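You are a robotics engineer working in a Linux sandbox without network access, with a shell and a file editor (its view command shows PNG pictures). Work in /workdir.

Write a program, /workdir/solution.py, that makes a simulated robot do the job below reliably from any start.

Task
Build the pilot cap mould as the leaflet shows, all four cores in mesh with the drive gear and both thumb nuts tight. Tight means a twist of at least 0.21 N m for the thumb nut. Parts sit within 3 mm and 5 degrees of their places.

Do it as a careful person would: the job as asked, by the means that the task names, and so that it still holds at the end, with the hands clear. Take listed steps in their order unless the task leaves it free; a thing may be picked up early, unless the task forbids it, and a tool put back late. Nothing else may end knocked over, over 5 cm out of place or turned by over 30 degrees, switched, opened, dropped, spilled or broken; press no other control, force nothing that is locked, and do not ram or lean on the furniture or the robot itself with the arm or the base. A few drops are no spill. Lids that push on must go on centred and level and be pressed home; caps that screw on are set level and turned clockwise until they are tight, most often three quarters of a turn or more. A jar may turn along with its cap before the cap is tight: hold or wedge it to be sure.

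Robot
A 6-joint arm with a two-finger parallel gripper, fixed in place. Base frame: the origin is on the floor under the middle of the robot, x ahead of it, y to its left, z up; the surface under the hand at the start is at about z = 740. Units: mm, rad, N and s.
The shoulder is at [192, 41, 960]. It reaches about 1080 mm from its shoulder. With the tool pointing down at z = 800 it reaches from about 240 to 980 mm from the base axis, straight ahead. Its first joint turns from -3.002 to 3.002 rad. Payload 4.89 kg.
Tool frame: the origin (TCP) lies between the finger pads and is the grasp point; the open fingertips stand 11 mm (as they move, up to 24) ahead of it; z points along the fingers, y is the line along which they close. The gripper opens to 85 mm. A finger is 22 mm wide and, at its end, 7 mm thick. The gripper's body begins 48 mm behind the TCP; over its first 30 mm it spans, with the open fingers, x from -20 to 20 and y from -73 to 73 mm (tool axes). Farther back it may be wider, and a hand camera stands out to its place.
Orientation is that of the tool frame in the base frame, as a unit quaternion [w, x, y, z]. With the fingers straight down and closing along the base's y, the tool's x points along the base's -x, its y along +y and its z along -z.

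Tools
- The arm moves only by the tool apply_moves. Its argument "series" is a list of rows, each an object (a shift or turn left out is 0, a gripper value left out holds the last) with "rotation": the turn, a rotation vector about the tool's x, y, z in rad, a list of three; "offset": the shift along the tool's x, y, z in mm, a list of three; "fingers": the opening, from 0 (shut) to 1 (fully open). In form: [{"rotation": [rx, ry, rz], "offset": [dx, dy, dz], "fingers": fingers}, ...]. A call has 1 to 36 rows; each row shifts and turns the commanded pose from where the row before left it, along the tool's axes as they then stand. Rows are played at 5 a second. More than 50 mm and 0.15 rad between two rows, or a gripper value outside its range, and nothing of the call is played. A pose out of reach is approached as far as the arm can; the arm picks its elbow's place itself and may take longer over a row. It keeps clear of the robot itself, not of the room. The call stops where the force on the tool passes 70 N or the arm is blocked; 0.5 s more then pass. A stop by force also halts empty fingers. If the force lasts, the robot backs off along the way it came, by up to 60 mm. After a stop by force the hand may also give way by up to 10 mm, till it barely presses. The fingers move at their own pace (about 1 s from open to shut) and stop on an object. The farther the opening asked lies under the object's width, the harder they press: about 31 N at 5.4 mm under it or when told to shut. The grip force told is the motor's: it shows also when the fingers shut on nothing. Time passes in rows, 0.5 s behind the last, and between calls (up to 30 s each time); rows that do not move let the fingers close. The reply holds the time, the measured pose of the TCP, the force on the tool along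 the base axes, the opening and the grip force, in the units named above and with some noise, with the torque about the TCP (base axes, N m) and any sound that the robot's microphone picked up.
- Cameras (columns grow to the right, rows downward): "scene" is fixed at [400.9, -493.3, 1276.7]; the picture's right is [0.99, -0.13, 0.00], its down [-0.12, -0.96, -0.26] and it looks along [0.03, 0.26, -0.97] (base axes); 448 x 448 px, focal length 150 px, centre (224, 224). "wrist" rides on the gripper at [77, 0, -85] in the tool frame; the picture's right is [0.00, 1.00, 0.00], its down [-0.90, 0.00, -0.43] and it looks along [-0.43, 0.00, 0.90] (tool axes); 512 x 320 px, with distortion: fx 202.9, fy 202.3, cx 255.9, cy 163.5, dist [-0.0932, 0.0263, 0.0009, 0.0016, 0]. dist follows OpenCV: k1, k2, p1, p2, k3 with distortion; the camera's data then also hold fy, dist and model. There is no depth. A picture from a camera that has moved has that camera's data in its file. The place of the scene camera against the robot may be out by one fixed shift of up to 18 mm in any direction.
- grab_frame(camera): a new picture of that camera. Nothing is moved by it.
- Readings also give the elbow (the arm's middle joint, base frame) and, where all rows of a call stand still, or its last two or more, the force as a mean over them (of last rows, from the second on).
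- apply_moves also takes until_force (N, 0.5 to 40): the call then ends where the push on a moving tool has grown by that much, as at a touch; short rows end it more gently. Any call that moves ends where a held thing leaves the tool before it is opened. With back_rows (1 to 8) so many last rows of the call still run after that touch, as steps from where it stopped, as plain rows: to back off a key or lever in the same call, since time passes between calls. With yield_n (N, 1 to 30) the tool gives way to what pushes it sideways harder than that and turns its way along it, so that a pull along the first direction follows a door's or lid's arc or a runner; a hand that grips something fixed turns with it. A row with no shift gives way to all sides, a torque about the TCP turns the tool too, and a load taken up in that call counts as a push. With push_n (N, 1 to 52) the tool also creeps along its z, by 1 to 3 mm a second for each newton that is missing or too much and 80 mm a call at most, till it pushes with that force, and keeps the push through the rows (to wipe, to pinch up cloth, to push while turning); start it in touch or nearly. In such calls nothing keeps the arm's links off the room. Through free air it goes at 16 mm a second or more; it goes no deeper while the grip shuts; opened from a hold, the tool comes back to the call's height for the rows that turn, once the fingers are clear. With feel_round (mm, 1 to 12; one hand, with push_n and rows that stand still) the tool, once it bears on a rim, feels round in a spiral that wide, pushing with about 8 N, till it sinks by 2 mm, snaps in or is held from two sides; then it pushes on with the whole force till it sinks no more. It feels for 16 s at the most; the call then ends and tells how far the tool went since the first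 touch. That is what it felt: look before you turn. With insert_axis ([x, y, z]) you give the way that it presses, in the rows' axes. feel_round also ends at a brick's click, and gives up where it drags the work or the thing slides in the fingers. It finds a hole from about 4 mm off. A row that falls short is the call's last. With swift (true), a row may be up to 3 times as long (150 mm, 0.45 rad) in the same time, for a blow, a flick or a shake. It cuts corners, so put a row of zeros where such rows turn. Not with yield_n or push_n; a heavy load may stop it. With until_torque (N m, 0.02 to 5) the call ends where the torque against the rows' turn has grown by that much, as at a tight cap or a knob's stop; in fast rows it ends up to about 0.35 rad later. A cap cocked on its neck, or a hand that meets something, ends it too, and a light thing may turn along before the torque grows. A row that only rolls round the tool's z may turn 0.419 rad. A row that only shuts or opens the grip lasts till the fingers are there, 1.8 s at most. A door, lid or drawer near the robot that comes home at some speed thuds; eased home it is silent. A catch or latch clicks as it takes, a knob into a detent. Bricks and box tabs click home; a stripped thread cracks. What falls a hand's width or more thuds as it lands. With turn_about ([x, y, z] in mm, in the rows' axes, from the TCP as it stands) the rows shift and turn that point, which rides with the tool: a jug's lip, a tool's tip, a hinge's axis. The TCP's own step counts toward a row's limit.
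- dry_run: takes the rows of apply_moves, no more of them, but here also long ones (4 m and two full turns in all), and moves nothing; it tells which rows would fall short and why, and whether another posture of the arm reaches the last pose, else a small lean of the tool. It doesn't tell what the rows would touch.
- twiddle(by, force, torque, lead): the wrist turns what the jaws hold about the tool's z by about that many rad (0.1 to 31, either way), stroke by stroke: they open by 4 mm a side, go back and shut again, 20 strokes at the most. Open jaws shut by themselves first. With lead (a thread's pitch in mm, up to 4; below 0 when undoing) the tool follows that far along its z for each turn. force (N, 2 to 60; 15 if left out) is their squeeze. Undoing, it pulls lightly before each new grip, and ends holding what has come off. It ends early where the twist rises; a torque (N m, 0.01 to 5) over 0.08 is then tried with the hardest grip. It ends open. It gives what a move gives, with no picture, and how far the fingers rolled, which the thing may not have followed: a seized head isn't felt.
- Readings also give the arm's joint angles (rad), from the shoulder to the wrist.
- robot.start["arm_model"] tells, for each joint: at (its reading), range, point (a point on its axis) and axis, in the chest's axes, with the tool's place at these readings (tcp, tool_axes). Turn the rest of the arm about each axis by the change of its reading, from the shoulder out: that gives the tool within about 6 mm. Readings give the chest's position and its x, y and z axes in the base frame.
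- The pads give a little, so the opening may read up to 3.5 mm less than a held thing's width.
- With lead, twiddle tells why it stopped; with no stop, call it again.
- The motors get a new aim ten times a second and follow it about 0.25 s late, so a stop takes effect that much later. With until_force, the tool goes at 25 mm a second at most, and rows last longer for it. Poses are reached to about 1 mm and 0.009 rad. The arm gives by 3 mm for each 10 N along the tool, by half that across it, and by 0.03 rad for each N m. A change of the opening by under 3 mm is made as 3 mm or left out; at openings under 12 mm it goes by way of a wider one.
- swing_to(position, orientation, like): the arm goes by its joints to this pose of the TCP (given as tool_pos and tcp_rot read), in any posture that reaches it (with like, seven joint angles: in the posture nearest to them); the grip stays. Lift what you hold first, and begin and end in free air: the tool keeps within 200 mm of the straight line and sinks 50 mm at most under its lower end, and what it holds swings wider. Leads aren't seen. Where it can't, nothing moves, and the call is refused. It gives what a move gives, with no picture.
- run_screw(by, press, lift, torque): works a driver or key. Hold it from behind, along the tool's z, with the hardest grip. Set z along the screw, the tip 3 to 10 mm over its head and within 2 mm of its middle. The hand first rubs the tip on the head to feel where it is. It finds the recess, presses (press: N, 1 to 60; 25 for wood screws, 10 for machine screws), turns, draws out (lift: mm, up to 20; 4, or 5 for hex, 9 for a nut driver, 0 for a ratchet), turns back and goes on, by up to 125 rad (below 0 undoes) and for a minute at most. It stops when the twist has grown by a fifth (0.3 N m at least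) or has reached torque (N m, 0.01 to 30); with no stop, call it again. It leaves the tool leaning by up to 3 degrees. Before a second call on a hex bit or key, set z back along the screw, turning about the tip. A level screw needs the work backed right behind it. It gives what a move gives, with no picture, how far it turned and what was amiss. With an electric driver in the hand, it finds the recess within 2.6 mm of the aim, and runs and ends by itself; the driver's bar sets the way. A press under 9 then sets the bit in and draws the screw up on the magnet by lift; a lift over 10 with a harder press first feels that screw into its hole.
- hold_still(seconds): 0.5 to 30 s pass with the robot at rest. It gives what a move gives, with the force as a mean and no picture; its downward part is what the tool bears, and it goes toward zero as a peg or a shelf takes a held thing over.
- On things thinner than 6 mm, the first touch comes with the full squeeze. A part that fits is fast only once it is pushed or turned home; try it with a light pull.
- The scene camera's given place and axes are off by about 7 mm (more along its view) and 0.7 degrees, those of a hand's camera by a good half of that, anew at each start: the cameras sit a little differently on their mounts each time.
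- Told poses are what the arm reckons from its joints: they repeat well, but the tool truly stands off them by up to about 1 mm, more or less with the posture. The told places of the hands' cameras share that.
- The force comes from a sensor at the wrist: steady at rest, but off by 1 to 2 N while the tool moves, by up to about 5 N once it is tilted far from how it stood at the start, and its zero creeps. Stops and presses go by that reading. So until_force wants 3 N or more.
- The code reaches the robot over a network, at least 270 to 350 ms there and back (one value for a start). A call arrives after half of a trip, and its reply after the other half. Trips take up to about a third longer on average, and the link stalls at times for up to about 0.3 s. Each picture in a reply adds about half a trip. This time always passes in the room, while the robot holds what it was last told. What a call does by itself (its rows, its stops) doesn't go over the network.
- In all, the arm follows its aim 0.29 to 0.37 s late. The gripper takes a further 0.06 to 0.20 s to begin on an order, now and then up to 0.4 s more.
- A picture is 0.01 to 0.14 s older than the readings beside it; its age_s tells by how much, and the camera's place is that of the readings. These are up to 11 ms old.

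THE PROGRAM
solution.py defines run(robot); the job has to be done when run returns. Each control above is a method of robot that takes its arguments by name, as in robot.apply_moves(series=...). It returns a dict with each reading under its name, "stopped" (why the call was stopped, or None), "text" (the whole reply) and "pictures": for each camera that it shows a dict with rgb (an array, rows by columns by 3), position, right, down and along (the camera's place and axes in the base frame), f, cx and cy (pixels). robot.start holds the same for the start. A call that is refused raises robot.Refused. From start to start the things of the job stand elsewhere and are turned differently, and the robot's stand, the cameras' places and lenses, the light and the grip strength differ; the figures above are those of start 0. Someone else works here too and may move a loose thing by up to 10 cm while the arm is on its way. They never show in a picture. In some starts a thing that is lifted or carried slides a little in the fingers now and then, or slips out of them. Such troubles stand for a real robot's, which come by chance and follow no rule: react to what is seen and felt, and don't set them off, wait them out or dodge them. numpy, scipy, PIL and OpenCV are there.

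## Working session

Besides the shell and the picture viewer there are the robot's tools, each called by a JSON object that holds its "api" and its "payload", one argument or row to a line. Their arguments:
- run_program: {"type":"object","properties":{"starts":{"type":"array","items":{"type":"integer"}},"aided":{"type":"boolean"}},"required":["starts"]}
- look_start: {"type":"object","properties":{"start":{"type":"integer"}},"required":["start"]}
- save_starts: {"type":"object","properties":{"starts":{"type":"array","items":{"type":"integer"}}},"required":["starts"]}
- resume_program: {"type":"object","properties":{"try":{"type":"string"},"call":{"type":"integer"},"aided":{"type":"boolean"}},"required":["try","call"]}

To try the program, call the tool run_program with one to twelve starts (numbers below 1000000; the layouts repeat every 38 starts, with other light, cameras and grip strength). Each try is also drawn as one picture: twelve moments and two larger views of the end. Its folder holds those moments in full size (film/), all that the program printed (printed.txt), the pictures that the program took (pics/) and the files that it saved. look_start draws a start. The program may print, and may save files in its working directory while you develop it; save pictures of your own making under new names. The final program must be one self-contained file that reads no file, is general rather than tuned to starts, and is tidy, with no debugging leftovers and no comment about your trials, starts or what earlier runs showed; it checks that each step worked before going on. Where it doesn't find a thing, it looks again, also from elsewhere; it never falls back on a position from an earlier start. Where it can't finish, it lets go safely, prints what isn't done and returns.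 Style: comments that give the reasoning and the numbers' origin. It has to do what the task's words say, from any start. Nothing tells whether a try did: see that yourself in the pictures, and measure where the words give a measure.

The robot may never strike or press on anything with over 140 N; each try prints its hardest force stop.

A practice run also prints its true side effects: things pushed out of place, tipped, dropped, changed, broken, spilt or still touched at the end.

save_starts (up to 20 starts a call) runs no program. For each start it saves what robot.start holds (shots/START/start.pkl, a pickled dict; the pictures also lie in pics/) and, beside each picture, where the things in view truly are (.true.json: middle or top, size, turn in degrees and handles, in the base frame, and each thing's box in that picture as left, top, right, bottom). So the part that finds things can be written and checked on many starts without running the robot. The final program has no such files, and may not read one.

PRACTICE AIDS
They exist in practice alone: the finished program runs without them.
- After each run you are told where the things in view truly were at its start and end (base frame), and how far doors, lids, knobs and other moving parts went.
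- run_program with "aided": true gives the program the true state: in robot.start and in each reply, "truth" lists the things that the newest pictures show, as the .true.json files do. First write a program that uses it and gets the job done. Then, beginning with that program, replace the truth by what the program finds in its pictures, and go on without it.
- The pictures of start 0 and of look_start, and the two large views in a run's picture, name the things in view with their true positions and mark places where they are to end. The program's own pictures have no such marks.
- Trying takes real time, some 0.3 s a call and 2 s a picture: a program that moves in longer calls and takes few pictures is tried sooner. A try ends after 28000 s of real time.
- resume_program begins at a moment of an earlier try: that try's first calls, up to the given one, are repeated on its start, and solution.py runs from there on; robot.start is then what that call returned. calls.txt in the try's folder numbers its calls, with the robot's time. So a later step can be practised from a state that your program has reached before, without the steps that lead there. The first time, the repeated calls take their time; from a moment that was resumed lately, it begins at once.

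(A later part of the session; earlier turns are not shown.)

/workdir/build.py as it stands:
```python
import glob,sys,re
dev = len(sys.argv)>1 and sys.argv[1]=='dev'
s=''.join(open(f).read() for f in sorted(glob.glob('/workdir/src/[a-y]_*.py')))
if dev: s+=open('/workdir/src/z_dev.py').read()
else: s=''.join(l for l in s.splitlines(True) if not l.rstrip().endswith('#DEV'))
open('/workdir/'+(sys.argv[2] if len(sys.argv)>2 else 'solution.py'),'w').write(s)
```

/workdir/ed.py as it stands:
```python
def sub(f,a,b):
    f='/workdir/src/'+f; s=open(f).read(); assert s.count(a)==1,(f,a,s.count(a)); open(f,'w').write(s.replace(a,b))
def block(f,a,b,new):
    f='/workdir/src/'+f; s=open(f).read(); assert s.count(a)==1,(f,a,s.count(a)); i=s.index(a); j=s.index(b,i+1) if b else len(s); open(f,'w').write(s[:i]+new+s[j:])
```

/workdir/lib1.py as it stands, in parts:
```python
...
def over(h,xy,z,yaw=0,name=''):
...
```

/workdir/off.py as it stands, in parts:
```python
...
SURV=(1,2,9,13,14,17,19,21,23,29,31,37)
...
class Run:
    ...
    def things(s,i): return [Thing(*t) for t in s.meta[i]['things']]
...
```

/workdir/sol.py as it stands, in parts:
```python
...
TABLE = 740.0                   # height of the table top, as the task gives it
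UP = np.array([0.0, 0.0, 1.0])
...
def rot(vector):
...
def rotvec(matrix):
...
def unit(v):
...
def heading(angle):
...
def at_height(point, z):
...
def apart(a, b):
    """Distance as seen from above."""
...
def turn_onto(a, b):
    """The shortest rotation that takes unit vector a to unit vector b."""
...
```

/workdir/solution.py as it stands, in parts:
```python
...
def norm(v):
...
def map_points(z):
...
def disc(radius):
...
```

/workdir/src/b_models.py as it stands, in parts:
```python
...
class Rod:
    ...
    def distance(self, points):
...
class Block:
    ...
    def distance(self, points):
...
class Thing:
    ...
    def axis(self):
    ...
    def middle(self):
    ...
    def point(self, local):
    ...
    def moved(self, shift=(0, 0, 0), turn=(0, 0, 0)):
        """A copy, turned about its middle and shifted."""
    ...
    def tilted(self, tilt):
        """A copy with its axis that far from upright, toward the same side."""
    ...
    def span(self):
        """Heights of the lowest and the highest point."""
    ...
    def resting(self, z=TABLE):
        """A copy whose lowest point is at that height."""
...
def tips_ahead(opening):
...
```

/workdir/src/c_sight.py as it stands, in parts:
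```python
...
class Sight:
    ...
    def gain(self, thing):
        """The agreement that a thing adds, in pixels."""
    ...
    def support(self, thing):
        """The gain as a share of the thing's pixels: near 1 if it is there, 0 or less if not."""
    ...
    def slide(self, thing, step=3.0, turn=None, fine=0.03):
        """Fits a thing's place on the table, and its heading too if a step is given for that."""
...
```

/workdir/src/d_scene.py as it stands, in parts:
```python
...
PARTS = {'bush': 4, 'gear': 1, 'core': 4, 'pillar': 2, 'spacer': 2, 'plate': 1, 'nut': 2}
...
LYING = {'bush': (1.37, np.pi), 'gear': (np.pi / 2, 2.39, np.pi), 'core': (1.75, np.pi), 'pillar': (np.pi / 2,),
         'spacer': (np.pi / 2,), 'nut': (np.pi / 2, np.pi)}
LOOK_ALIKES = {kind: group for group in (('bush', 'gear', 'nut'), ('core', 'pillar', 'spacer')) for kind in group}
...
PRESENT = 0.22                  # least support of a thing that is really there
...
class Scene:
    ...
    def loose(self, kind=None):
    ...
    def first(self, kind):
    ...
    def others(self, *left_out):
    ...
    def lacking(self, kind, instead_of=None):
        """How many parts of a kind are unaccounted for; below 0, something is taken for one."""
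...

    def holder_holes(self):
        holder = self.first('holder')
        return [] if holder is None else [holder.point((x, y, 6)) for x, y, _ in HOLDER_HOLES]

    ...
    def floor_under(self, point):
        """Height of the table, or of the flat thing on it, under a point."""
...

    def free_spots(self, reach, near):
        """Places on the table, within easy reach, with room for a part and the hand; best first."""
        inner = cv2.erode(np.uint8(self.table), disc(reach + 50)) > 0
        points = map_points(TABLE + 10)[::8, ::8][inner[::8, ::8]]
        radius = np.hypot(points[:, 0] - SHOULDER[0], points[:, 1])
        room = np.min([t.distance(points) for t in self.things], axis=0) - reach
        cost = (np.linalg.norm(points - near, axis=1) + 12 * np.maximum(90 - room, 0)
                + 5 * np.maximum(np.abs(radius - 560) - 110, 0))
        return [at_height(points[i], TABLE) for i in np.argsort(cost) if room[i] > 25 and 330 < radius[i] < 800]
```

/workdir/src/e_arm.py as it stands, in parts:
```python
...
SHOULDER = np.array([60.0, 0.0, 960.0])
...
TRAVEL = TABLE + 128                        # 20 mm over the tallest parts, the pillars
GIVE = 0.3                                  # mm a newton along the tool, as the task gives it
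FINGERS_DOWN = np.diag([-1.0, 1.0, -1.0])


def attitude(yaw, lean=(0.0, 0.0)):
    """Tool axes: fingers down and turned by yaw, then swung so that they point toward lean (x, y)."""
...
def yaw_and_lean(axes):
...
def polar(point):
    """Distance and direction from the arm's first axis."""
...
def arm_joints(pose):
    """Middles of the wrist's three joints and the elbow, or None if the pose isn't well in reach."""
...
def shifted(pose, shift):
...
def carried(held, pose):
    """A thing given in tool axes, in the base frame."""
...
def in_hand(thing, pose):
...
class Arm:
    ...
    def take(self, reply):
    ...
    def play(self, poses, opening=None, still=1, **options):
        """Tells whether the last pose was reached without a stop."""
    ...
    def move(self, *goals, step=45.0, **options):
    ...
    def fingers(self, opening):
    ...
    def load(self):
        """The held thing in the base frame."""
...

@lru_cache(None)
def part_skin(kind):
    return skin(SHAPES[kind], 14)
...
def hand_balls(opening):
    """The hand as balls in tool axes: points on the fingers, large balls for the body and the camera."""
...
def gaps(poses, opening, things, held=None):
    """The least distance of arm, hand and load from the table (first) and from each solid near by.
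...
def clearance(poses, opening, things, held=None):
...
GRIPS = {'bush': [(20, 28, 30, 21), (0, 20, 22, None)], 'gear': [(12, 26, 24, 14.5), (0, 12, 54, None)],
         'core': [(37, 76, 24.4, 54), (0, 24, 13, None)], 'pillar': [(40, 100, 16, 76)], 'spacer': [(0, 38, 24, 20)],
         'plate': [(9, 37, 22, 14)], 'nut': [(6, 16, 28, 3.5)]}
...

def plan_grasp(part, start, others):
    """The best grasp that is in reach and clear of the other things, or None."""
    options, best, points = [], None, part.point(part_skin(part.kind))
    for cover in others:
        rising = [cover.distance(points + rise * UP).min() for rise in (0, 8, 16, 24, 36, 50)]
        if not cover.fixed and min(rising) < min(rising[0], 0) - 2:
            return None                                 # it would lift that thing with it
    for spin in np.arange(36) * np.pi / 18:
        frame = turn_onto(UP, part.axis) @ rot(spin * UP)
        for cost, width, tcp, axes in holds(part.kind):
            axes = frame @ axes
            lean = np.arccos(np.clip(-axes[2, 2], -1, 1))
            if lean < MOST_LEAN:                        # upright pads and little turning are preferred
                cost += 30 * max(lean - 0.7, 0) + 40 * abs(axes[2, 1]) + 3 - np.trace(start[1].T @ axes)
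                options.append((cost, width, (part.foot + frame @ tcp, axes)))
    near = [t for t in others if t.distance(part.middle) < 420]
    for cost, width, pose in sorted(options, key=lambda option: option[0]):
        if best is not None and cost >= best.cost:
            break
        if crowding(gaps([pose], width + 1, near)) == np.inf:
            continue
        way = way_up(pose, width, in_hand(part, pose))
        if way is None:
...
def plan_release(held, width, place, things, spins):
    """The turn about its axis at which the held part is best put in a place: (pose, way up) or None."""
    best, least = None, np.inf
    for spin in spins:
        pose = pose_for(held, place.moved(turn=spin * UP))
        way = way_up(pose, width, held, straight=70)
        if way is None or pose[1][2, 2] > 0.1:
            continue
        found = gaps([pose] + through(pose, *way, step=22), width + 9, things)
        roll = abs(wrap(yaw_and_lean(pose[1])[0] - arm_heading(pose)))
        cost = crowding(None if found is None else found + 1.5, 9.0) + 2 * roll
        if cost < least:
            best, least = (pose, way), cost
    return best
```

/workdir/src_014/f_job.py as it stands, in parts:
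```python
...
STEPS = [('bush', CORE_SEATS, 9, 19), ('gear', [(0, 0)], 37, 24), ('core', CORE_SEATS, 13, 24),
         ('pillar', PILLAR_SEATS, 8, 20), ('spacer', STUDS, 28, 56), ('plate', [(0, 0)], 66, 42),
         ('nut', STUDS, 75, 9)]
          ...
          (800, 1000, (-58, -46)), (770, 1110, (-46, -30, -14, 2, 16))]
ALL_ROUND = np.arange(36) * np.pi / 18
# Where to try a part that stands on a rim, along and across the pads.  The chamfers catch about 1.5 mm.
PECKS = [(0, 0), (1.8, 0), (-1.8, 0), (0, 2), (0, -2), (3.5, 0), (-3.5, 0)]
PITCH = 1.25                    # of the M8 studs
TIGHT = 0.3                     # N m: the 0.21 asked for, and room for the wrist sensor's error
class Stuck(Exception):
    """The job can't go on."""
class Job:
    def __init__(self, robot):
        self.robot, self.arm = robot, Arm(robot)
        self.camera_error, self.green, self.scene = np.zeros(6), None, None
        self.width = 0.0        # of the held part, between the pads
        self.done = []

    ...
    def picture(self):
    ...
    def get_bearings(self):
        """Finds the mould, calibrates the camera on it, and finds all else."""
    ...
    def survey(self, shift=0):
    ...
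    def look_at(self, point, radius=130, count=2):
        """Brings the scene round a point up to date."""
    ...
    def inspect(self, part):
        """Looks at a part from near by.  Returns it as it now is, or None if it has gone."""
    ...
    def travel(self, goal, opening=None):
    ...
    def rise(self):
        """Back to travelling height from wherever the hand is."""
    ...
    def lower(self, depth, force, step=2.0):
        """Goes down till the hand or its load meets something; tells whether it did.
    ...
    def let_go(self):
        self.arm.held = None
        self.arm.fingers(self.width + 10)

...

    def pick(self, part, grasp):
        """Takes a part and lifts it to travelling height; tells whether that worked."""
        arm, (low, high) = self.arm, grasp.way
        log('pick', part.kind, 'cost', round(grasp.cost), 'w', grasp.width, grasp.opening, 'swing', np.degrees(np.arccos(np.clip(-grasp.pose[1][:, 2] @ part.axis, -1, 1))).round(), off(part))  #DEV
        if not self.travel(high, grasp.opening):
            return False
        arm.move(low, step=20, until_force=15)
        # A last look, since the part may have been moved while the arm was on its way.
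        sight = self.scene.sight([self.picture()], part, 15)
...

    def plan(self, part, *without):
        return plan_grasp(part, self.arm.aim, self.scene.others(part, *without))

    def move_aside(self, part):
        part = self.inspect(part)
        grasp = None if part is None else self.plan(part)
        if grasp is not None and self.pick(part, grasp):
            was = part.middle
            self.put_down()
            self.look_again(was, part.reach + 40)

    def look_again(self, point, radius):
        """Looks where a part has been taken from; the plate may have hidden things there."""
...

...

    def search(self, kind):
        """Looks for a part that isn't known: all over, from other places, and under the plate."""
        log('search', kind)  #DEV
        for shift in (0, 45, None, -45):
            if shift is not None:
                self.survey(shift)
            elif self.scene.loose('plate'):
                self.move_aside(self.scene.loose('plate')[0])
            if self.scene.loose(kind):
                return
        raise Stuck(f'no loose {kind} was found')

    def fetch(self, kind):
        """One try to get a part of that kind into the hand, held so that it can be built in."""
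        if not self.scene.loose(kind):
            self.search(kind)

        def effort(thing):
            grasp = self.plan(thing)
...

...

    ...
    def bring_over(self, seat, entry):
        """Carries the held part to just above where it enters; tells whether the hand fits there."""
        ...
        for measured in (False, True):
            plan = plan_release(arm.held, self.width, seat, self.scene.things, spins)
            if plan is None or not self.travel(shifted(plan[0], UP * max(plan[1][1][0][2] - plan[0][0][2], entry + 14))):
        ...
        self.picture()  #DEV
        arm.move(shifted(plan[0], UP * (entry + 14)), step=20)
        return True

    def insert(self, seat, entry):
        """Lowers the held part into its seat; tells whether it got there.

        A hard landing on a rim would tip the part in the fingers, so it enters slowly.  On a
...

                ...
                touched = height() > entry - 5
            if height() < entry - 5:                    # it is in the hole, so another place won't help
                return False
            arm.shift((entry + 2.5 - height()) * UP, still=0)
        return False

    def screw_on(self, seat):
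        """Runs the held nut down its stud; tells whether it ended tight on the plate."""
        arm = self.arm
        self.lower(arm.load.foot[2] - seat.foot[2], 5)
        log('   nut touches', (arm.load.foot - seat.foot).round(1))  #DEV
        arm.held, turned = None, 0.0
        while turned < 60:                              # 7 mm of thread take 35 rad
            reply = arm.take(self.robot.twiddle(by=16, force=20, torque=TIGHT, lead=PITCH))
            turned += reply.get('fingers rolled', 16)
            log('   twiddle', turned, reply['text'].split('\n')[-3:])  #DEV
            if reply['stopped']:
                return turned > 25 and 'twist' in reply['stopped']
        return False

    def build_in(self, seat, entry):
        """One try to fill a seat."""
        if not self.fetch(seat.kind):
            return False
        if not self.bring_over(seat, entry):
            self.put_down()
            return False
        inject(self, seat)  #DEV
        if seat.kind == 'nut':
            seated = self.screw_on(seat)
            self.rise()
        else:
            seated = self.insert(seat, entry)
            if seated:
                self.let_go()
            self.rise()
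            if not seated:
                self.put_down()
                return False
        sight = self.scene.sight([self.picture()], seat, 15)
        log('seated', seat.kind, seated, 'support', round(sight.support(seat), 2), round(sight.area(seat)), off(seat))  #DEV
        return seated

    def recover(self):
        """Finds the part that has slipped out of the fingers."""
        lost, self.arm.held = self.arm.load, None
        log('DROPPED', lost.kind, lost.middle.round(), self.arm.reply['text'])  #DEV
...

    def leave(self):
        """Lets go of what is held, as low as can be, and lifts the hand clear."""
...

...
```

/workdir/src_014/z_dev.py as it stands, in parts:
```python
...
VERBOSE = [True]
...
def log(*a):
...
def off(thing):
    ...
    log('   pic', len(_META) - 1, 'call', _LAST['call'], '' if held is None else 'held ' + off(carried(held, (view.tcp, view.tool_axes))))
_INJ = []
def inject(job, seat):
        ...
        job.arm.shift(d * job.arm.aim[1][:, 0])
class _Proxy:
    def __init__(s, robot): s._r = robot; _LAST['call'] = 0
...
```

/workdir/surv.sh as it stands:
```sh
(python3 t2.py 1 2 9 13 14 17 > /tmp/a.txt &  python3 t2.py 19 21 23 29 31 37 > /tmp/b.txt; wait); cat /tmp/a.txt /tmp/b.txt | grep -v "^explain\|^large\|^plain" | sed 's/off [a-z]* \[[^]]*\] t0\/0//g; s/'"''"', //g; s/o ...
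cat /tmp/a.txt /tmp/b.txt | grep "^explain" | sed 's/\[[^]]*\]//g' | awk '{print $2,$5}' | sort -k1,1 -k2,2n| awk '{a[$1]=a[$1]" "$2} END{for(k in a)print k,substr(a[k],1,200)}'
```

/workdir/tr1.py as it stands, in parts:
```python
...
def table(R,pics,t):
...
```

```bash
cd /workdir && cat > /tmp/e3.py <<'E'
import sys; sys.path.insert(0,'/workdir')
from ed import *
f='f_job.py'
sub(f,"""        self.width = 0.0        # of the held part, between the pads
""","")
sub(f,"self.arm.fingers(self.width + 10)","self.arm.fingers(self.arm.width + 10)")
block(f,"    def pick(self, part, grasp):","    def plan(self, part",'''    def reach_for(self, part, grasp):
        """Brings the open fingers round a part; tells whether they got there."""
        arm, (low, high) = self.arm, grasp.way
        log('pick', part.kind, 'cost', round(grasp.cost), 'w', grasp.width, grasp.opening, 'swing', np.degrees(np.arccos(np.clip(-grasp.pose[1][:, 2] @ part.axis, -1, 1))).round(), 'tilt', round(np.degrees(part.tilt)), off(part))  #DEV
        if not self.travel(high, grasp.opening):
            return False
        arm.move(low, step=20, until_force=15)
        # A last look, since the part may have been moved while the arm was on its way.
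        sight = self.scene.sight([self.picture()], part, 15)
        seen, area = sight.slide(part, 2.0), sight.area(part)
        log('   last look', (seen.foot - part.foot).round(1), round(sight.support(part), 2), round(sight.support(seen), 2), round(area), off(seen))  #DEV
        elsewhere = apart(seen.foot, part.foot) > 3.5 and sight.gain(seen) > sight.gain(part) + 0.15 * area
        gone = area > 150 and (elsewhere or sight.support(seen) < PRESENT) and not self.scene.on_mould(part)
        if not gone and arm.move(grasp.pose, step=5, until_force=12):
            return True
        if not gone:
            log('   blocked')  #DEV
            self.scene.refuted.append(replace(part))
        arm.move(low, high, step=20)
        return False

    def pick(self, part, grasp):
        """Takes a part and lifts it to travelling height; tells whether that worked."""
        arm, (low, high) = self.arm, grasp.way
        if not self.reach_for(part, grasp):
            return False
        arm.fingers(0)
        if not grasp.width - 4 < arm.opening < grasp.width + 2:     # the pads give by up to 3.5 mm
            log('   missed')  #DEV
            self.scene.refuted.append(replace(part))
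            arm.fingers(max(grasp.opening, arm.opening + 8))
            arm.move(low, high, step=20)
            return False
        held = in_hand(part, arm.pose)
        if part.kind != 'plate':                        # the pads centre a part and set it square
            held = held.moved(turn=rotvec(turn_onto(held.axis, unit(held.axis * (1, 0, 1)))))
        arm.held, arm.width = held.moved((0, -held.middle[1], 0)), grasp.width
        self.scene.things.remove(part)
        self.scene.refuted.clear()
        self.picture()  #DEV
        arm.move(low, step=10, still=0)
        arm.move(high, step=25)
        inject_drop(self)  #DEV
        return True

    def put_down(self):
        """Sets the held part on a free spot: upright if the hand can, else so that it can be stood up next."""
        arm, scene = self.arm, self.scene
        for pose, (low, high), tilt in plan_put_down(arm.held, arm.width, scene, arm.load.middle):
            if self.travel(high):
                log('put down', arm.held.kind, pose[0].round(), tilt)  #DEV
                self.picture()  #DEV
                arm.move(low, shifted(pose, 22 * UP), step=20, until_force=15)
                self.lower(30, 4)
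                scene.things.append(arm.load.tilted(tilt).resting())
                self.let_go()
                arm.shift(45 * UP, step=12, still=0)
                self.rise()
                return
        raise Stuck(f'no place was found to put a {arm.held.kind} down')

''')
block(f,"    def move_aside(self, part):","    def look_again(",'''    def move_aside(self, part):
        part = self.inspect(part)
        grasp = None if part is None else self.plan(part)
        if grasp is not None and self.pick(part, grasp):
            self.put_down()
            self.look_again(part.middle, part.reach + 40)

''')
block(f,"    def search(self, kind):","    def fetch(",'''    def search(self, kind):
        """Looks for a part that isn't known: all over, from other places, and under the plate."""
        log('search', kind)  #DEV
        scene = self.scene
        for shift in (0, 45, None, -45):
            if shift is not None:
                self.survey(shift)
            elif scene.loose('plate'):
                self.move_aside(scene.loose('plate')[0])
            for other in scene.loose():                 # from afar it may have been taken for another kind
                suspect = scene.lacking(other.kind) < 0 or (shift == -45 and kind in LOOK_ALIKES.get(other.kind, ()))
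                if suspect and other in scene.things and not scene.loose(kind):
                    self.inspect(other)
            if scene.loose(kind):
                return
        raise Stuck(f'no loose {kind} was found')

''')
sub(f,"plan = plan_release(arm.held, self.width, seat,","plan = plan_release(arm.held, arm.width, seat,")
sub(f,"""        arm.move(shifted(plan[0], UP * (entry + 14)), step=20)
""","""        arm.move(shifted(plan[0], UP * (entry + 14)), step=20, until_force=12)
""")
sub(f,'''        """Lowers the held part into its seat; tells whether it got there.
''','''        """Lowers the held part into its seat; tells whether it is deep enough to be let go.
''')
sub(f,"""            if height() < entry - 5:                    # it is in the hole, so another place won't help
                return False
""","""            if height() < entry - 5:                    # it is in the hole, so another place won't help
                return height() < 6                     # it may have slid down in the fingers by a few mm
""")
block(f,"    def screw_on(self, seat):","    def leave(self):",'''    def screw_on(self, seat):
        """Runs the held nut down its stud; tells whether the twist has reached TIGHT."""
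        arm = self.arm
        self.lower(arm.load.foot[2] - seat.foot[2], 5)
        log('   nut touches', (arm.load.foot - seat.foot).round(1))  #DEV
        arm.held = None
        for _ in range(5):                              # 7.5 mm of thread take 38 rad
            reply = arm.take(self.robot.twiddle(by=16, force=20, torque=TIGHT, lead=PITCH))
            log('   twiddle', reply.get('fingers rolled'), reply['stopped'])  #DEV
            if inject_jam(self): return True  #DEV
            if reply['stopped']:
                return 'torque asked' in reply['stopped']
        return False

    def unscrew(self, nut, grasp):
        """Takes a nut off its stud again; tells whether it came off."""
        arm = self.arm
        if not self.reach_for(nut, grasp):
            return False
        for _ in range(4):
            reply = arm.take(self.robot.twiddle(by=-16, force=20, torque=2 * TIGHT, lead=-PITCH))
            log('   undo', reply.get('fingers rolled'), reply['stopped'])  #DEV
            if arm.opening < grasp.width + 2:           # the jaws stay shut on what has come off
                arm.held, arm.width = in_hand(nut, grasp.pose), grasp.width
                self.scene.things.remove(nut)
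                break
        self.rise()
        return arm.held is not None

    def feel_top(self, seat):
        """Presses on the part in a seat with the fingertips: how much too high does it stand?"""
        arm, top = self.arm, seat.span()[1]
        opening = 12 if seat.kind == 'spacer' else 0    # the stud then stands between the fingers
        yaw = yaw_and_lean(arm.aim[1])[0]
        poses = [(at_height(seat.foot, top + tips_ahead(opening)), attitude(yaw + turn)) for turn in ALL_ROUND[::3]]
        pose = max(poses, key=lambda pose: min(clearance([pose], opening, self.scene.things), 1.5))
        if not self.travel(shifted(pose, UP * max(TRAVEL - top, 30)), opening):
            raise Stuck(f'the hand could not get over a {seat.kind} to check it')
        if not self.lower(arm.aim[0][2] - pose[0][2] - 8, 6, 3.0):
            self.lower(14, 6, 1.0)
        height = arm.pose[0][2] - pose[0][2]
        log('seated', seat.kind, abs(height) < HOME, round(height, 1), arm.reply['force'], off(seat))  #DEV
        self.rise()
        return height

    def take_out(self, seat, height):
        """Takes a part that stands too high out of its seat and sets it down on the table."""
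        part = replace(seat, foot=seat.foot + height * UP, fixed=False)
        self.scene.things.append(part)
        grasp = self.plan(part)
        log('EVENT take_out', seat.kind, height)  #DEV
        if grasp is not None and (self.unscrew if part.kind == 'nut' else self.pick)(part, grasp):
            self.put_down()
        else:
            self.scene.things.remove(part)
            self.look_at(part.middle, 150, 3)

    def build_in(self, seat, entry):
        """One try to fill a seat."""
        strays = [t for t in self.scene.loose() if self.scene.on_mould(t)]
        if strays and self.scene.refuted.count(None) == 0:
            self.move_aside(strays[0])
        if not self.fetch(seat.kind):
            return False
        if not self.bring_over(seat, entry):
            self.put_down()
            return False
        if seat.kind == 'nut':
            tight = self.screw_on(seat)
        elif self.insert(seat, entry):
            self.let_go()
        self.rise()
        if self.arm.held is not None:
            self.put_down()
            return False
        height = self.feel_top(seat)
        if abs(height) < HOME and (seat.kind != 'nut' or tight):
            return True
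        if height > -HOME:
            self.take_out(seat, height)
        else:
            self.look_at(seat.middle, 200, 3)           # it has fallen beside its seat
        return False

    def recover(self, seat):
        """Finds the part that has slipped out of the fingers; tells whether it fell into its seat."""
        lost, self.arm.held = self.arm.load, None
        log('DROPPED', lost.kind, lost.middle.round(), self.arm.reply['stopped'])  #DEV
        self.rise()
        if lost.kind == seat.kind != 'nut' and apart(lost.foot, seat.foot) < 8 and abs(self.feel_top(seat)) < HOME:
            return True
        known = len(self.scene.loose(lost.kind))
        if lost.kind != 'plate':
            self.look_at(at_height(lost.middle, self.scene.floor_under(lost.middle) + 20), 200, 3)
        if len(self.scene.loose(lost.kind)) <= known:
            self.survey()
        return False

    def fill(self, seat, entry):
        """Tries till a seat is filled.  Standing a fallen part up takes up to three tries of its own."""
        for _ in range(24):
            try:
                if self.build_in(seat, entry):
                    return
            except Dropped:
                if self.recover(seat):
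                    return
        raise Stuck(f'a {seat.kind} could not be built in')

    def build(self):
        self.get_bearings()
        mould = self.scene.mould
        for kind, places, height, entry in STEPS:
            for x, y in places:
                seat = Thing(kind, mould.point((x, y, height)), mould.axes, fixed=True)
                was = self.scene.loose('plate')[:1] if kind == 'plate' else []
                self.fill(seat, entry)
                self.scene.things.append(seat)
                self.done.append(kind)
                for plate in was:
                    self.look_again(plate.middle, plate.reach + 40)

''')
sub(f,"""        if strays and self.scene.refuted.count(None) == 0:
            self.move_aside(strays[0])
""","""        if strays:
            self.move_aside(strays[0])
""")
sub(f,"""PITCH = 1.25 ""","""HOME = 2.2                      # a part whose top is felt within this is home: 3 mm, less the arm's error
PITCH = 1.25 """)
sub('d_scene.py',"""    def holder_holes(self):""","""    def on_mould(self, thing):
        return thing.middle[2] > TABLE + 20 and self.mould.distance(at_height(thing.middle, TABLE + 20)) < 0

    def holder_holes(self):""")
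sub('e_arm.py',"""        if cost < least:
            best, least = (pose, way), cost
    return best
""","""        if cost < least:
            best, least = (pose, way), cost
    return best


def plan_put_down(held, width, scene, near):
    \"\"\"Ways to set the held part on the table, as (pose, way up, the part's tilt); upright ones first.\"\"\"
    hanging = carried(held, (np.zeros(3), FINGERS_DOWN))
    spots = scene.free_spots(hanging.reach, (near + scene.mould.foot) / 2)
    for tilt in (0.0, *LYING.get(held.kind, ())):
        turned = hanging.tilted(tilt)
        for spot in spots[:48:4]:
            # A lying part is laid with its top toward the robot: the hand then leans outward to take it.
            facing = polar(spot)[1] + np.pi - np.arctan2(turned.axis[1], turned.axis[0])
            spins = facing + np.arange(-3, 4) * 0.2 if 0 < tilt < 3 else ALL_ROUND
            plan = plan_release(held, width, turned.moved(spot - turned.middle).resting(), scene.things, spins)
            if plan is not None:
                yield *plan, tilt
""")
sub(f,"ALL_ROUND = np.arange(36) * np.pi / 18\n","")
sub('e_arm.py',"""FINGERS_DOWN = np.diag([-1.0, 1.0, -1.0])
""","""FINGERS_DOWN = np.diag([-1.0, 1.0, -1.0])
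ALL_ROUND = np.arange(36) * np.pi / 18
""")
sub('e_arm.py',"    for spin in np.arange(36) * np.pi / 18:\n","    for spin in ALL_ROUND:\n")
block('z_dev.py',"_INJ = []","class _Proxy",'''_DEV = dict(drop=0.0, jam=False, count={})
def inject_drop(job):
    arm = job.arm; kind = arm.held.kind; rng = np.random.default_rng(int(abs(arm.pose[0][0]) * 1000 + arm.reply['t'] * 10))
    if _DEV['count'].get(kind, 0) < 1 + (kind in ('nut', 'pillar')) and sum(_DEV['count'].values()) < 6 and rng.random() < _DEV['drop'] * (1 if PARTS[kind] < 4 else 0.4):
        _DEV['count'][kind] = _DEV['count'].get(kind, 0) + 1
        yaw, lean = yaw_and_lean(arm.aim[1]); lean = rng.uniform(0.0, 0.5) * (kind != 'plate') * heading(rng.uniform(0, 6.3))[:2]
        goal = (arm.aim[0] - rng.uniform(0, 60) * heading(polar(arm.aim[0])[1]) - UP * rng.uniform(0, 40) * 0, attitude(yaw, lean))
        if arm_joints(goal) is not None: arm.move(goal)
        log('INJECT', kind); arm.play([], opening=arm.width + 15, still=2); arm.reply['stopped'] = 'dev'
        raise Dropped
def inject_jam(job):
    if _DEV['jam']:
        _DEV['jam'] = False; log('INJECT jam'); return True
''')
E
python3 /tmp/e3.py && cat > tc.py <<'E'
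# chain test: can every lying pose be stood up?
from off import *
sol.VERBOSE[0]=False
R=Run('014_start9'); sc=R.scene(30); sc.things=[t for t in sc.things if t.fixed]
start=(np.array([500,-200,950.]),attitude(0)); rng=np.random.default_rng(0)
for kind in sys.argv[1:]:
  for tilt in LYING[kind]:
    res=[]
    for r,a in ((330,-0.3),(420,0.3),(620,-0.9),(800,-0.75),(900,-0.6)):
      for yaw in (0,1.57,3.14,4.2) if tilt<3 else (0,):
        p=Thing(kind,np.zeros(3),rot((a+yaw)*UP)@rot((0,tilt,0))); p=p.moved(SHOULDER+r*heading(a)-p.middle).resting(); out=''
        for n in range(4):
            g=plan_grasp(p,start,sc.things)
            if g is None: out+='G!'; break
            if p.tilt<0.01 and g.pose[1][2,2]<-0.999: break
            held=in_hand(p,g.pose); held=held.moved(turn=rotvec(turn_onto(held.axis,unit(held.axis*(1,0,1))))); held=held.moved((0,-held.middle[1],0))
            pl=next(plan_put_down(held,g.width,sc,p.middle),None)
            out+='%d'%round(np.degrees(np.arccos(np.clip(-g.pose[1][:,2]@p.axis,-1,1))))
            if pl is None: out+='P!'; break
            out+='>%d '%round(np.degrees(pl[2])); p=carried(held,pl[0]).tilted(pl[2]).resting()
        else: out+='LOOP'
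        res.append('%d/%d:%s'%(r,yaw,out.strip()))
    print(kind,round(np.degrees(tilt)),' | '.join(res),flush=True)
E
time (python3 tc.py bush nut pillar > /tmp/a.txt & sleep 1; python3 tc.py gear core spacer > /tmp/b.txt; wait); cat /tmp/a.txt /tmp/b.txt
```

```text
bush 78 330/0:29>0 | 330/1:29>0 | 330/3:86>78 52>0 | 330/4:52>0 | 420/0:29>0 | 420/1:29>0 | 420/3:74>0 | 420/4:29>0 | 620/0:29>0 | 620/1:29>0 | 620/3:29>0 | 620/4:29>0 | 800/0:57>78 29>0 | 800/1:29>0 | 800/3:29>0 | 800/4:29>0 | 900/0:86>78 29>0 | 900/1:52>0 | 900/3:37>0 | 900/4:29>0
bush 180 330/0:129>180 129>180 129>180 129>180 LOOP | 420/0:129>180 129>180 129>180 129>180 LOOP | 620/0:129>180 129>180 129>180 129>180 LOOP | 800/0:129>180 129>180 129>180 129>180 LOOP | 900/0:129>180 129>180 129>180 129>180 LOOP
nut 90 330/0:57>90 57>0 | 330/1:57>90 57>0 | 330/3:100>90 74>0 | 330/4:74>0 | 420/0:57>90 57>0 | 420/1:57>0 | 420/3:74>0 | 420/4:52>0 | 620/0:52>0 | 620/1:52>0 | 620/3:52>0 | 620/4:46>0 | 800/0:74>90 46>0 | 800/1:57>90 46>0 | 800/3:57>0 | 800/4:52>0 | 900/0:100>90 46>0 | 900/1:74>90 46>0 | 900/3:74>0 | 900/4:57>0
nut 180 330/0:G! | 420/0:G! | 620/0:G! | 800/0:G! | 900/0:G!
pillar 90 330/0:86>90 74>0 | 330/1:86>90 74>0 | 330/3:100>90 86>0 | 330/4:100>90 86>0 | 420/0:86>90 74>0 | 420/1:86>0 | 420/3:86>0 | 420/4:74>0 | 620/0:74>0 | 620/1:74>0 | 620/3:74>0 | 620/4:74>0 | 800/0:86>90 86>0 | 800/1:86>90 86>0 | 800/3:86>0 | 800/4:86>0 | 900/0:100>90 86>0 | 900/1:86>90 86>0 | 900/3:86>0 | 900/4:86>0
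gear 90 330/0:37>0 | 330/1:37>0 | 330/3:86>90 57>0 | 330/4:37>0 | 420/0:37>0 | 420/1:37>0 | 420/3:74>0 | 420/4:37>0 | 620/0:37>0 | 620/1:37>0 | 620/3:37>0 | 620/4:37>0 | 800/0:74>90 37>0 | 800/1:37>0 | 800/3:37>0 | 800/4:37>0 | 900/0:86>90 37>0 | 900/1:52>0 | 900/3:46>0 | 900/4:37>0
gear 137 330/0:86>90 46>0 | 330/1:86>90 46>0 | 330/3:129>90 57>0 | 330/4:86>90 57>0 | 420/0:86>90 46>0 | 420/1:86>90 57>0 | 420/3:115>90 57>0 | 420/4:86>90 57>0 | 620/0:86>90 37>0 | 620/1:86>90 37>0 | 620/3:86>90 37>0 | 620/4:86>90 37>0 | 800/0:115>90 37>0 | 800/1:86>90 37>0 | 800/3:86>90 37>0 | 800/4:86>90 37>0 | 900/0:129>90 37>0 | 900/1:100>90 37>0 | 900/3:86>90 37>0 | 900/4:86>90 37>0
gear 180 330/0:129>90 46>0 | 420/0:129>90 46>0 | 620/0:129>90 37>0 | 800/0:129>90 37>0 | 900/0:129>90 37>0
core 100 330/0:46>0 | 330/1:46>0 | 330/3:115>100 86>0 | 330/4:74>0 | 420/0:46>0 | 420/1:46>0 | 420/3:86>0 | 420/4:46>0 | 620/0:46>0 | 620/1:46>0 | 620/3:46>0 | 620/4:52>0 | 800/0:86>100 57>0 | 800/1:46>0 | 800/3:52>0 | 800/4:57>0 | 900/0:100>100 52>0 | 900/1:74>100 52>0 | 900/3:57>0 | 900/4:52>0
core 180 330/0:129>100 74>0 | 420/0:129>100 52>0 | 620/0:129>100 52>0 | 800/0:129>100 52>0 | 900/0:129>100 52>0
spacer 90 330/0:52>0 | 330/1:52>0 | 330/3:100>90 74>0 | 330/4:86>90 74>0 | 420/0:52>0 | 420/1:52>0 | 420/3:74>0 | 420/4:52>0 | 620/0:46>0 | 620/1:46>0 | 620/3:46>0 | 620/4:46>0 | 800/0:74>90 52>0 | 800/1:52>0 | 800/3:52>0 | 800/4:52>0 | 900/0:100>90 52>0 | 900/1:57>90 52>0 | 900/3:57>0 | 900/4:57>0
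real	0m24.480s
user	0m47.356s
sys	0m0.435s
```

```bash
cd /workdir && cat > /tmp/e4.py <<'E'
import sys; sys.path.insert(0,'/workdir')
from ed import *
f='e_arm.py'
block(f,"@lru_cache(None)\ndef holds(kind):","def plan_grasp(",'''def swung_holds(kind, low, high, width, swing):
    """Holds on one stretch of a part with the fingers swung away from its axis."""
    part, axes = Thing(kind, np.zeros(3)), FINGERS_DOWN @ rot((0, swing, 0))
    balls, line, tilts = hand_balls(round(width + 1)), np.arange(low + 0.5, high), (0.0, *LYING.get(kind, ()))
    rests = [part.moved(turn=(0, -tilt * np.sign(swing), 0)).resting() for tilt in tilts]
    groups = {}
    for height in np.arange(low - 9, high + 10, 1.5):   # a point of the axis on the pads' middle line,
        for past in (0.0, 1.5, 3.0, 6.0, 9.0, 12.0):    # and how far the tips go past it
            x, z = (line - height) * np.sin(swing), past + (line - height) * np.cos(swing)
            touch = np.sum((np.abs(x) < 10.5) & (z > 0.5) & (z < 36))
            tcp = UP * height - (tips_ahead(width) - past) * axes[:, 2]
            hand = tcp + balls[:, :3] @ axes.T
            if touch >= 5 and part.distance(hand).min() > 0.3:
                free = tuple(t for t, rest in zip(tilts, rests) if (rest.point(hand)[:, 2] - balls[:, 3]).min() > TABLE + 2)
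                cost = (2 * (18 - min(touch, 18)) + 12 * max(min(high - low - 2, 10) - touch, 0)
                        + 0.3 * abs(height - (low + high) / 2) + abs(past - 9))
                groups.setdefault(free, []).append((cost, height, past, tcp))
    groups.pop((), None)
    for free, options in groups.items():                # the best, and the best that keep back, high or low
        picks = [min(options, key=lambda o: o[0] + a * o[1] + b * o[2]) for a, b in ((0, 0), (0, 4), (-1.5, 0), (1.5, 0))]
        for cost, _, _, tcp in {option[1:3]: option for option in picks}.values():
            yield cost, free[0], tcp, axes


@lru_cache(None)
def holds(kind):
    """Ways to have the pads on a part, in the part's axes: (cost, tilt, width, TCP, tool axes).

    The fingers always close square to the axis.  They may be swung away from it, to reach far or
    to turn a part over.  The tilt is the least at which the part can then be set on the table.
    """
    found = []
    for low, high, width, depth in GRIPS[kind]:
        if depth is not None:
            found += [(extra, 0.0, width, UP * (tips_ahead(width) + depth + extra), FINGERS_DOWN)
                      for extra in (0, 8) if depth + extra < high - 6]
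        for swing in (0.2, 0.35, 0.5, 0.65, 0.8, 0.9, 1.0) * (depth is not None) + (1.3, 1.5, 1.75, 2.0, 2.15, 2.35, 2.6):
            for side in (1, -1):
                found += [(cost + 40 + 60 * swing + 100 * (depth is None), tilt, width, tcp, axes)
                          for cost, tilt, tcp, axes in swung_holds(kind, low, high, width, side * swing)]
    return found


''')
sub(f,"""        for cost, width, tcp, axes in holds(part.kind):
""","""        for cost, tilt, width, tcp, axes in holds(part.kind):
""")
sub(f,"""                options.append((cost, width, (part.foot""","""                cost += 250 * (tilt > 0) + 250 * (tilt > max(part.tilt - 0.3, 0))       # each costs another grasp
                options.append((cost, width, (part.foot""")
E
python3 /tmp/e4.py; sed -i 's/for yaw in (0,1.57,3.14,4.2)/for yaw in (0,1.57,3.14)/; s/for r,a in ((330,-0.3),(420,0.3),(620,-0.9),(800,-0.75),(900,-0.6))/for r,a in ((330,-0.3),(620,-0.9),(800,-0.75),(950,-0.6))/' tc.py
time (python3 tc.py bush nut pillar > /tmp/a.txt & sleep 1; python3 tc.py gear core spacer > /tmp/b.txt; wait); cat /tmp/a.txt /tmp/b.txt; python3 -c "
from off import *
t=time.time();print({k:len(holds(k)) for k in GRIPS},time.time()-t)"; cat t4.py | head -30
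```

```text
bush 78 330/0:37>0 | 330/1:37>0 | 330/3:86>78 52>0 | 620/0:29>0 | 620/1:29>0 | 620/3:29>0 | 800/0:57>0 | 800/1:37>0 | 800/3:37>0 | 950/0:86>78 29>0 | 950/1:74>0 | 950/3:52>0
bush 180 330/0:123>78 46>0 | 620/0:123>78 29>0 | 800/0:123>78 29>0 | 950/0:123>78 29>0
nut 90 330/0:46>0 | 330/1:46>0 | 330/3:100>90 74>0 | 620/0:46>0 | 620/1:46>0 | 620/3:52>0 | 800/0:74>0 | 800/1:46>0 | 800/3:46>0 | 950/0:115>90 46>0 | 950/1:74>90 46>0 | 950/3:74>0
nut 180 330/0:123>90 57>0 | 620/0:123>90 46>0 | 800/0:123>90 46>0 | 950/0:123>90 46>0
pillar 90 330/0:86>0 | 330/1:86>0 | 330/3:100>90 86>0 | 620/0:57>0 | 620/1:57>0 | 620/3:57>0 | 800/0:86>90 86>0 | 800/1:86>0 | 800/3:86>0 | 950/0:G! | 950/1:G! | 950/3:86>0
gear 90 330/0:37>0 | 330/1:37>0 | 330/3:86>90 57>0 | 620/0:37>0 | 620/1:37>0 | 620/3:37>0 | 800/0:74>0 | 800/1:37>0 | 800/3:37>0 | 950/0:100>90 37>0 | 950/1:74>0 | 950/3:52>0
gear 137 330/0:86>90 46>0 | 330/1:86>90 46>0 | 330/3:135>90 57>0 | 620/0:86>90 37>0 | 620/1:86>90 37>0 | 620/3:86>90 37>0 | 800/0:115>90 37>0 | 800/1:86>90 37>0 | 800/3:86>90 37>0 | 950/0:149>90 37>0 | 950/1:123>90 37>0 | 950/3:100>90 37>0
gear 180 330/0:123>90 46>0 | 620/0:123>90 37>0 | 800/0:123>90 37>0 | 950/0:123>90 37>0
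core 100 330/0:52>0 | 330/1:52>0 | 330/3:115>100 74>0 | 620/0:46>0 | 620/1:46>0 | 620/3:46>0 | 800/0:86>0 | 800/1:52>0 | 800/3:52>0 | 950/0:115>100 46>0 | 950/1:74>100 46>0 | 950/3:57>0
core 180 330/0:123>100 74>0 | 620/0:123>100 52>0 | 800/0:123>100 46>0 | 950/0:123>100 46>0
spacer 90 330/0:37>0 | 330/1:37>0 | 330/3:100>90 74>0 | 620/0:37>0 | 620/1:37>0 | 620/3:37>0 | 800/0:86>90 46>0 | 800/1:37>0 | 800/3:52>0 | 950/0:100>90 37>0 | 950/1:86>90 37>0 | 950/3:57>0
{'bush': 197, 'gear': 140, 'core': 191, 'pillar': 115, 'spacer': 160, 'plate': 58, 'nut': 148} 3.347744941711426
from off import *
VERBOSE[0]=False
start=(np.array([500,-300,900.]),attitude(-0.5))
for i in map(int,sys.argv[1:]):
    sc=pickle.load(open(f'/tmp/sc{i}.pkl','rb')); out=[]; t0=time.time()
    for t in sc.loose():
        t1=time.time(); g=plan_grasp(t,start,sc.others(t)); t1=time.time()-t1; t2=time.time(); vp=viewpoints(t.middle,start,sc.things,2); t2=time.time()-t2
        d=[round(norm(p+R@CAMERA-t.middle)) for p,R in vp]
        if g is None: out.append(f'NONE {t.kind} r{polar(t.foot)[0]:.0f} t{np.degrees(t.tilt):.0f} {t1:.1f}s'); continue
        sw=np.degrees(np.arccos(-g.pose[1][:,2]@t.axis))
        if g.cost>25 or t1>1.5 or len(d)<2 or max(d)>290: out.append(f'{t.kind} r{polar(t.foot)[0]:.0f} t{np.degrees(t.tilt):.0f} c{g.cost:.0f} w{g.width:.0f} sw{sw:.0f} o{g.opening-g.width:.0f} gap{gaps([g.pose],g.opening,sc.others(t))[1:].min(initial=99):.1f} {t1:.1f}s {d}')
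    print(i,round(time.time()-t0,1),round(t2,2),' | '.join(out))
real	0m19.037s
user	0m31.011s
sys	0m0.279s
```

```bash
cd /workdir && bash surv.sh 2>&1 | cut -c1-260; python3 t4.py 1 2 9 13 14 17 19 21 23 29 31 37 | cut -c1-420; python3 - <<'E'
from off import *
VERBOSE[0]=False
start=(np.array([500,-300,900.]),attitude(-0.5)); out=[]
for i in SURV:
    sc=pickle.load(open(f'/tmp/sc{i}.pkl','rb')); p=sc.first('plate'); g=plan_grasp(p,start,sc.others(p)); sc.things.remove(p)
    pl=g and next(plan_put_down(in_hand(p,g.pose),22,sc,p.middle),None); out.append((i,len(sc.free_spots(p.reach,p.middle)),pl is not None))
print(out)
E
```

```text
1 21.9 s ['']
2 13.6 s ['off core [ 3.1  0.7 -3. ] t0/8']
9 11.6 s ['off core [4.8 0.9 0.4] t100/100', '', '']
13 20.1 s ['off nut [ 0.1 -1.3 -1. ] t0/7', '']
14 10.4 s ['off core [ 2.6 -1.3 -0.6] t100/101', '', '']
17 17.1 s ['MISS nut [ 648 -676  748] t0']
19 8.9 s ['']
21 15.0 s ['off core [-1.5  0.3 -3. ] t0/7', '']
23 23.9 s ['']
29 15.6 s ['off core [ 2.6  0.  -0.6] t100/101', '']
31 19.8 s ['off core [ 1.7 -1.8 -0.6] t43/49', '', '']
37 10.9 s []
rest  0.46 0.5 0.8 0.86 0.87 0.88 0.88 0.88 0.9 0.91 0.92 0.92
plate  0.87 0.87 0.88 0.88 0.88 0.88 0.88 0.88 0.89 0.89 0.9 0.9
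leaflet  0.67 0.69 0.7 0.7 0.71 0.71 0.71 0.74 0.76 0.78 0.8 0.81
holder  0.9 0.92 0.93 0.93 0.94 0.94 0.94 0.95 0.95 0.95 0.95 0.95
core  -0.3 -0.12 -0.09 -0.08 -0.07 -0.0 0.58 0.58 0.61 0.61 0.62 0.62 0.63 0.63 0.65
spacer  0.0
pillar  -0.51 -0.45 -0.42 -0.37 -0.37 -0.34 -0.34 -0.32 -0.31 -0.29 -0.27 -0.27 -0.27 -0.27 -0.27 -0.27 -0.26 -0.25 -0.25 -0.24 -0.24 -0.22 -0.18 -0.18 -0.15 -0.12 -0.12 -0.08 -0.08 -0.05 -0.02 -0.0 -0.0 0.0
nut  -0.11 -0.04 -0.02 -0.0
gear  -0.65 -0.49 -0.48 -0.33
bush  -0.06 -0.06 -0.05 -0.05 -0.04 -0.04 -0.02 -0.02
1 4.3 0.04 
2 1.3 0.04 
9 1.9 0.04 plate r1019 t7 c74 w22 sw29 o22 gap13.6 0.0s [161, 234] | bush r905 t0 c72 w30 sw11 o22 gap13.4 0.1s [210, 250] | core r658 t100 c752 w13 sw74 o22 gap3.7 0.6s [190, 218]
13 1.9 0.04 spacer r933 t0 c52 w24 sw11 o22 gap25.9 0.1s [190, 242] | nut r676 t0 c106 w28 sw20 o22 gap3.7 0.5s [216, 196]
14 1.3 0.03 plate r970 t11 c71 w22 sw29 o22 gap16.4 0.0s [165, 190] | core r818 t100 c648 w24 sw100 o22 gap22.1 0.1s [190, 234]
17 2.6 0.04 bush r824 t0 c117 w30 sw29 o22 gap2.8 1.1s [195, 239] | spacer r997 t0 c61 w24 sw20 o22 gap99.0 0.1s [183, 236] | core r773 t100 c722 w13 sw74 o22 gap10.8 0.3s [206, 184]
19 1.4 0.04 plate r1036 t0 c80 w22 sw37 o22 gap13.3 0.0s [193, 233] | nut r1039 t0 c130 w28 sw37 o7 gap3.2 0.2s [230, 269]
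21 2.5 0.03 plate r950 t1 c53 w22 sw11 o22 gap14.7 0.0s [160, 186] | bush r476 t0 c98 w30 sw29 o22 gap5.2 0.8s [195, 222] | core r498 t100 c721 w13 sw74 o22 gap13.0 0.4s [190, 218]
23 1.4 0.04 plate r941 t0 c52 w22 sw11 o22 gap16.4 0.0s [159, 186] | nut r1054 t0 c99 w28 sw37 o22 gap5.7 0.1s [230, 303] | nut r985 t0 c78 w28 sw20 o22 gap41.8 0.0s [196, 260]
29 1.9 0.03 plate r1023 t10 c83 w22 sw37 o22 gap13.4 0.0s [197, 236] | bush r323 t0 c72 w30 sw11 o22 gap42.1 0.1s [210, 254] | core r666 t100 c721 w13 sw74 o22 gap10.9 0.5s [190, 218] | core r515 t100 c133 w24 sw86 o22 gap7.1 0.2s [190, 218]
31 1.7 0.04 plate r1018 t1 c71 w22 sw29 o22 gap16.9 0.0s [190, 230] | nut r969 t0 c78 w28 sw20 o22 gap53.1 0.1s [196, 216] | core r708 t100 c132 w24 sw74 o22 gap16.6 0.1s [206, 184] | core r620 t43 c90 w24 sw46 o22 gap7.8 0.4s [177, 204]
37 1.4 0.04 
[(1, 0, False), (2, 5, True), (9, 0, False), (13, 12, True), (14, 5, True), (17, 0, False), (19, 0, False), (21, 0, False), (23, 1, True), (29, 0, False), (31, 6, True), (37, 18, True)]
```

```bash
cd /workdir && cat > /tmp/e5.py <<'E'
import sys; sys.path.insert(0,'/workdir')
from ed import *
block('d_scene.py',"    def free_spots(self",None,'''    def free_spots(self, reach, near):
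        """Places on the table that may have room for a part and the hand; roomy and handy ones first."""
        inner = cv2.erode(np.uint8(self.table), disc(max(reach, 90))) > 0
        points = map_points(TABLE + 10)[::8, ::8][inner[::8, ::8]]
        radius = np.hypot(points[:, 0] - SHOULDER[0], points[:, 1])
        room = np.min([t.distance(points) for t in self.things], axis=0)
        cost = (np.linalg.norm(points - near, axis=1) + 12 * np.maximum(reach + 90 - room, 0)
                + 5 * np.maximum(np.abs(radius - 560) - 110, 0))
        return [at_height(points[i], TABLE) for i in np.argsort(cost)
                if room[i] > min(reach + 25, 70) and 330 < radius[i] < 880]
''')
sub('e_arm.py',"for spot in spots[:48:4]:","for spot in spots[:100:4]:")
sub('e_arm.py',"""            if plan is not None:
                yield *plan, tilt""","""            if plan is not None and gaps(plan[:1], width + 9, scene.things, held)[1:].min(initial=9) > 4:
                yield *plan, tilt""")
E
python3 /tmp/e5.py; python3 - <<'E'
from off import *
VERBOSE[0]=False
start=(np.array([500,-300,900.]),attitude(-0.5)); out=[]
for i in SURV:
    sc=pickle.load(open(f'/tmp/sc{i}.pkl','rb')); p=sc.first('plate'); g=plan_grasp(p,start,sc.others(p)); sc.things.remove(p)
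    pl=g and next(plan_put_down(in_hand(p,g.pose),22,sc,p.middle),None); out.append((i,len(sc.free_spots(p.reach,p.middle)),pl is not None))
print(out)
E
sed -i "s/_DEV = dict(drop=0.0, jam=False/_DEV = dict(drop=0.6, jam=True/" src/z_dev.py; python3 build.py dev; python3 -m pyflakes solution.py 2>&1 | head
```

```text
[(1, 182, True), (2, 212, True), (9, 177, True), (13, 191, True), (14, 181, True), (17, 217, True), (19, 160, True), (21, 175, True), (23, 184, True), (29, 229, True), (31, 227, True), (37, 236, True)]
python3.13: No module named pyflakes
```

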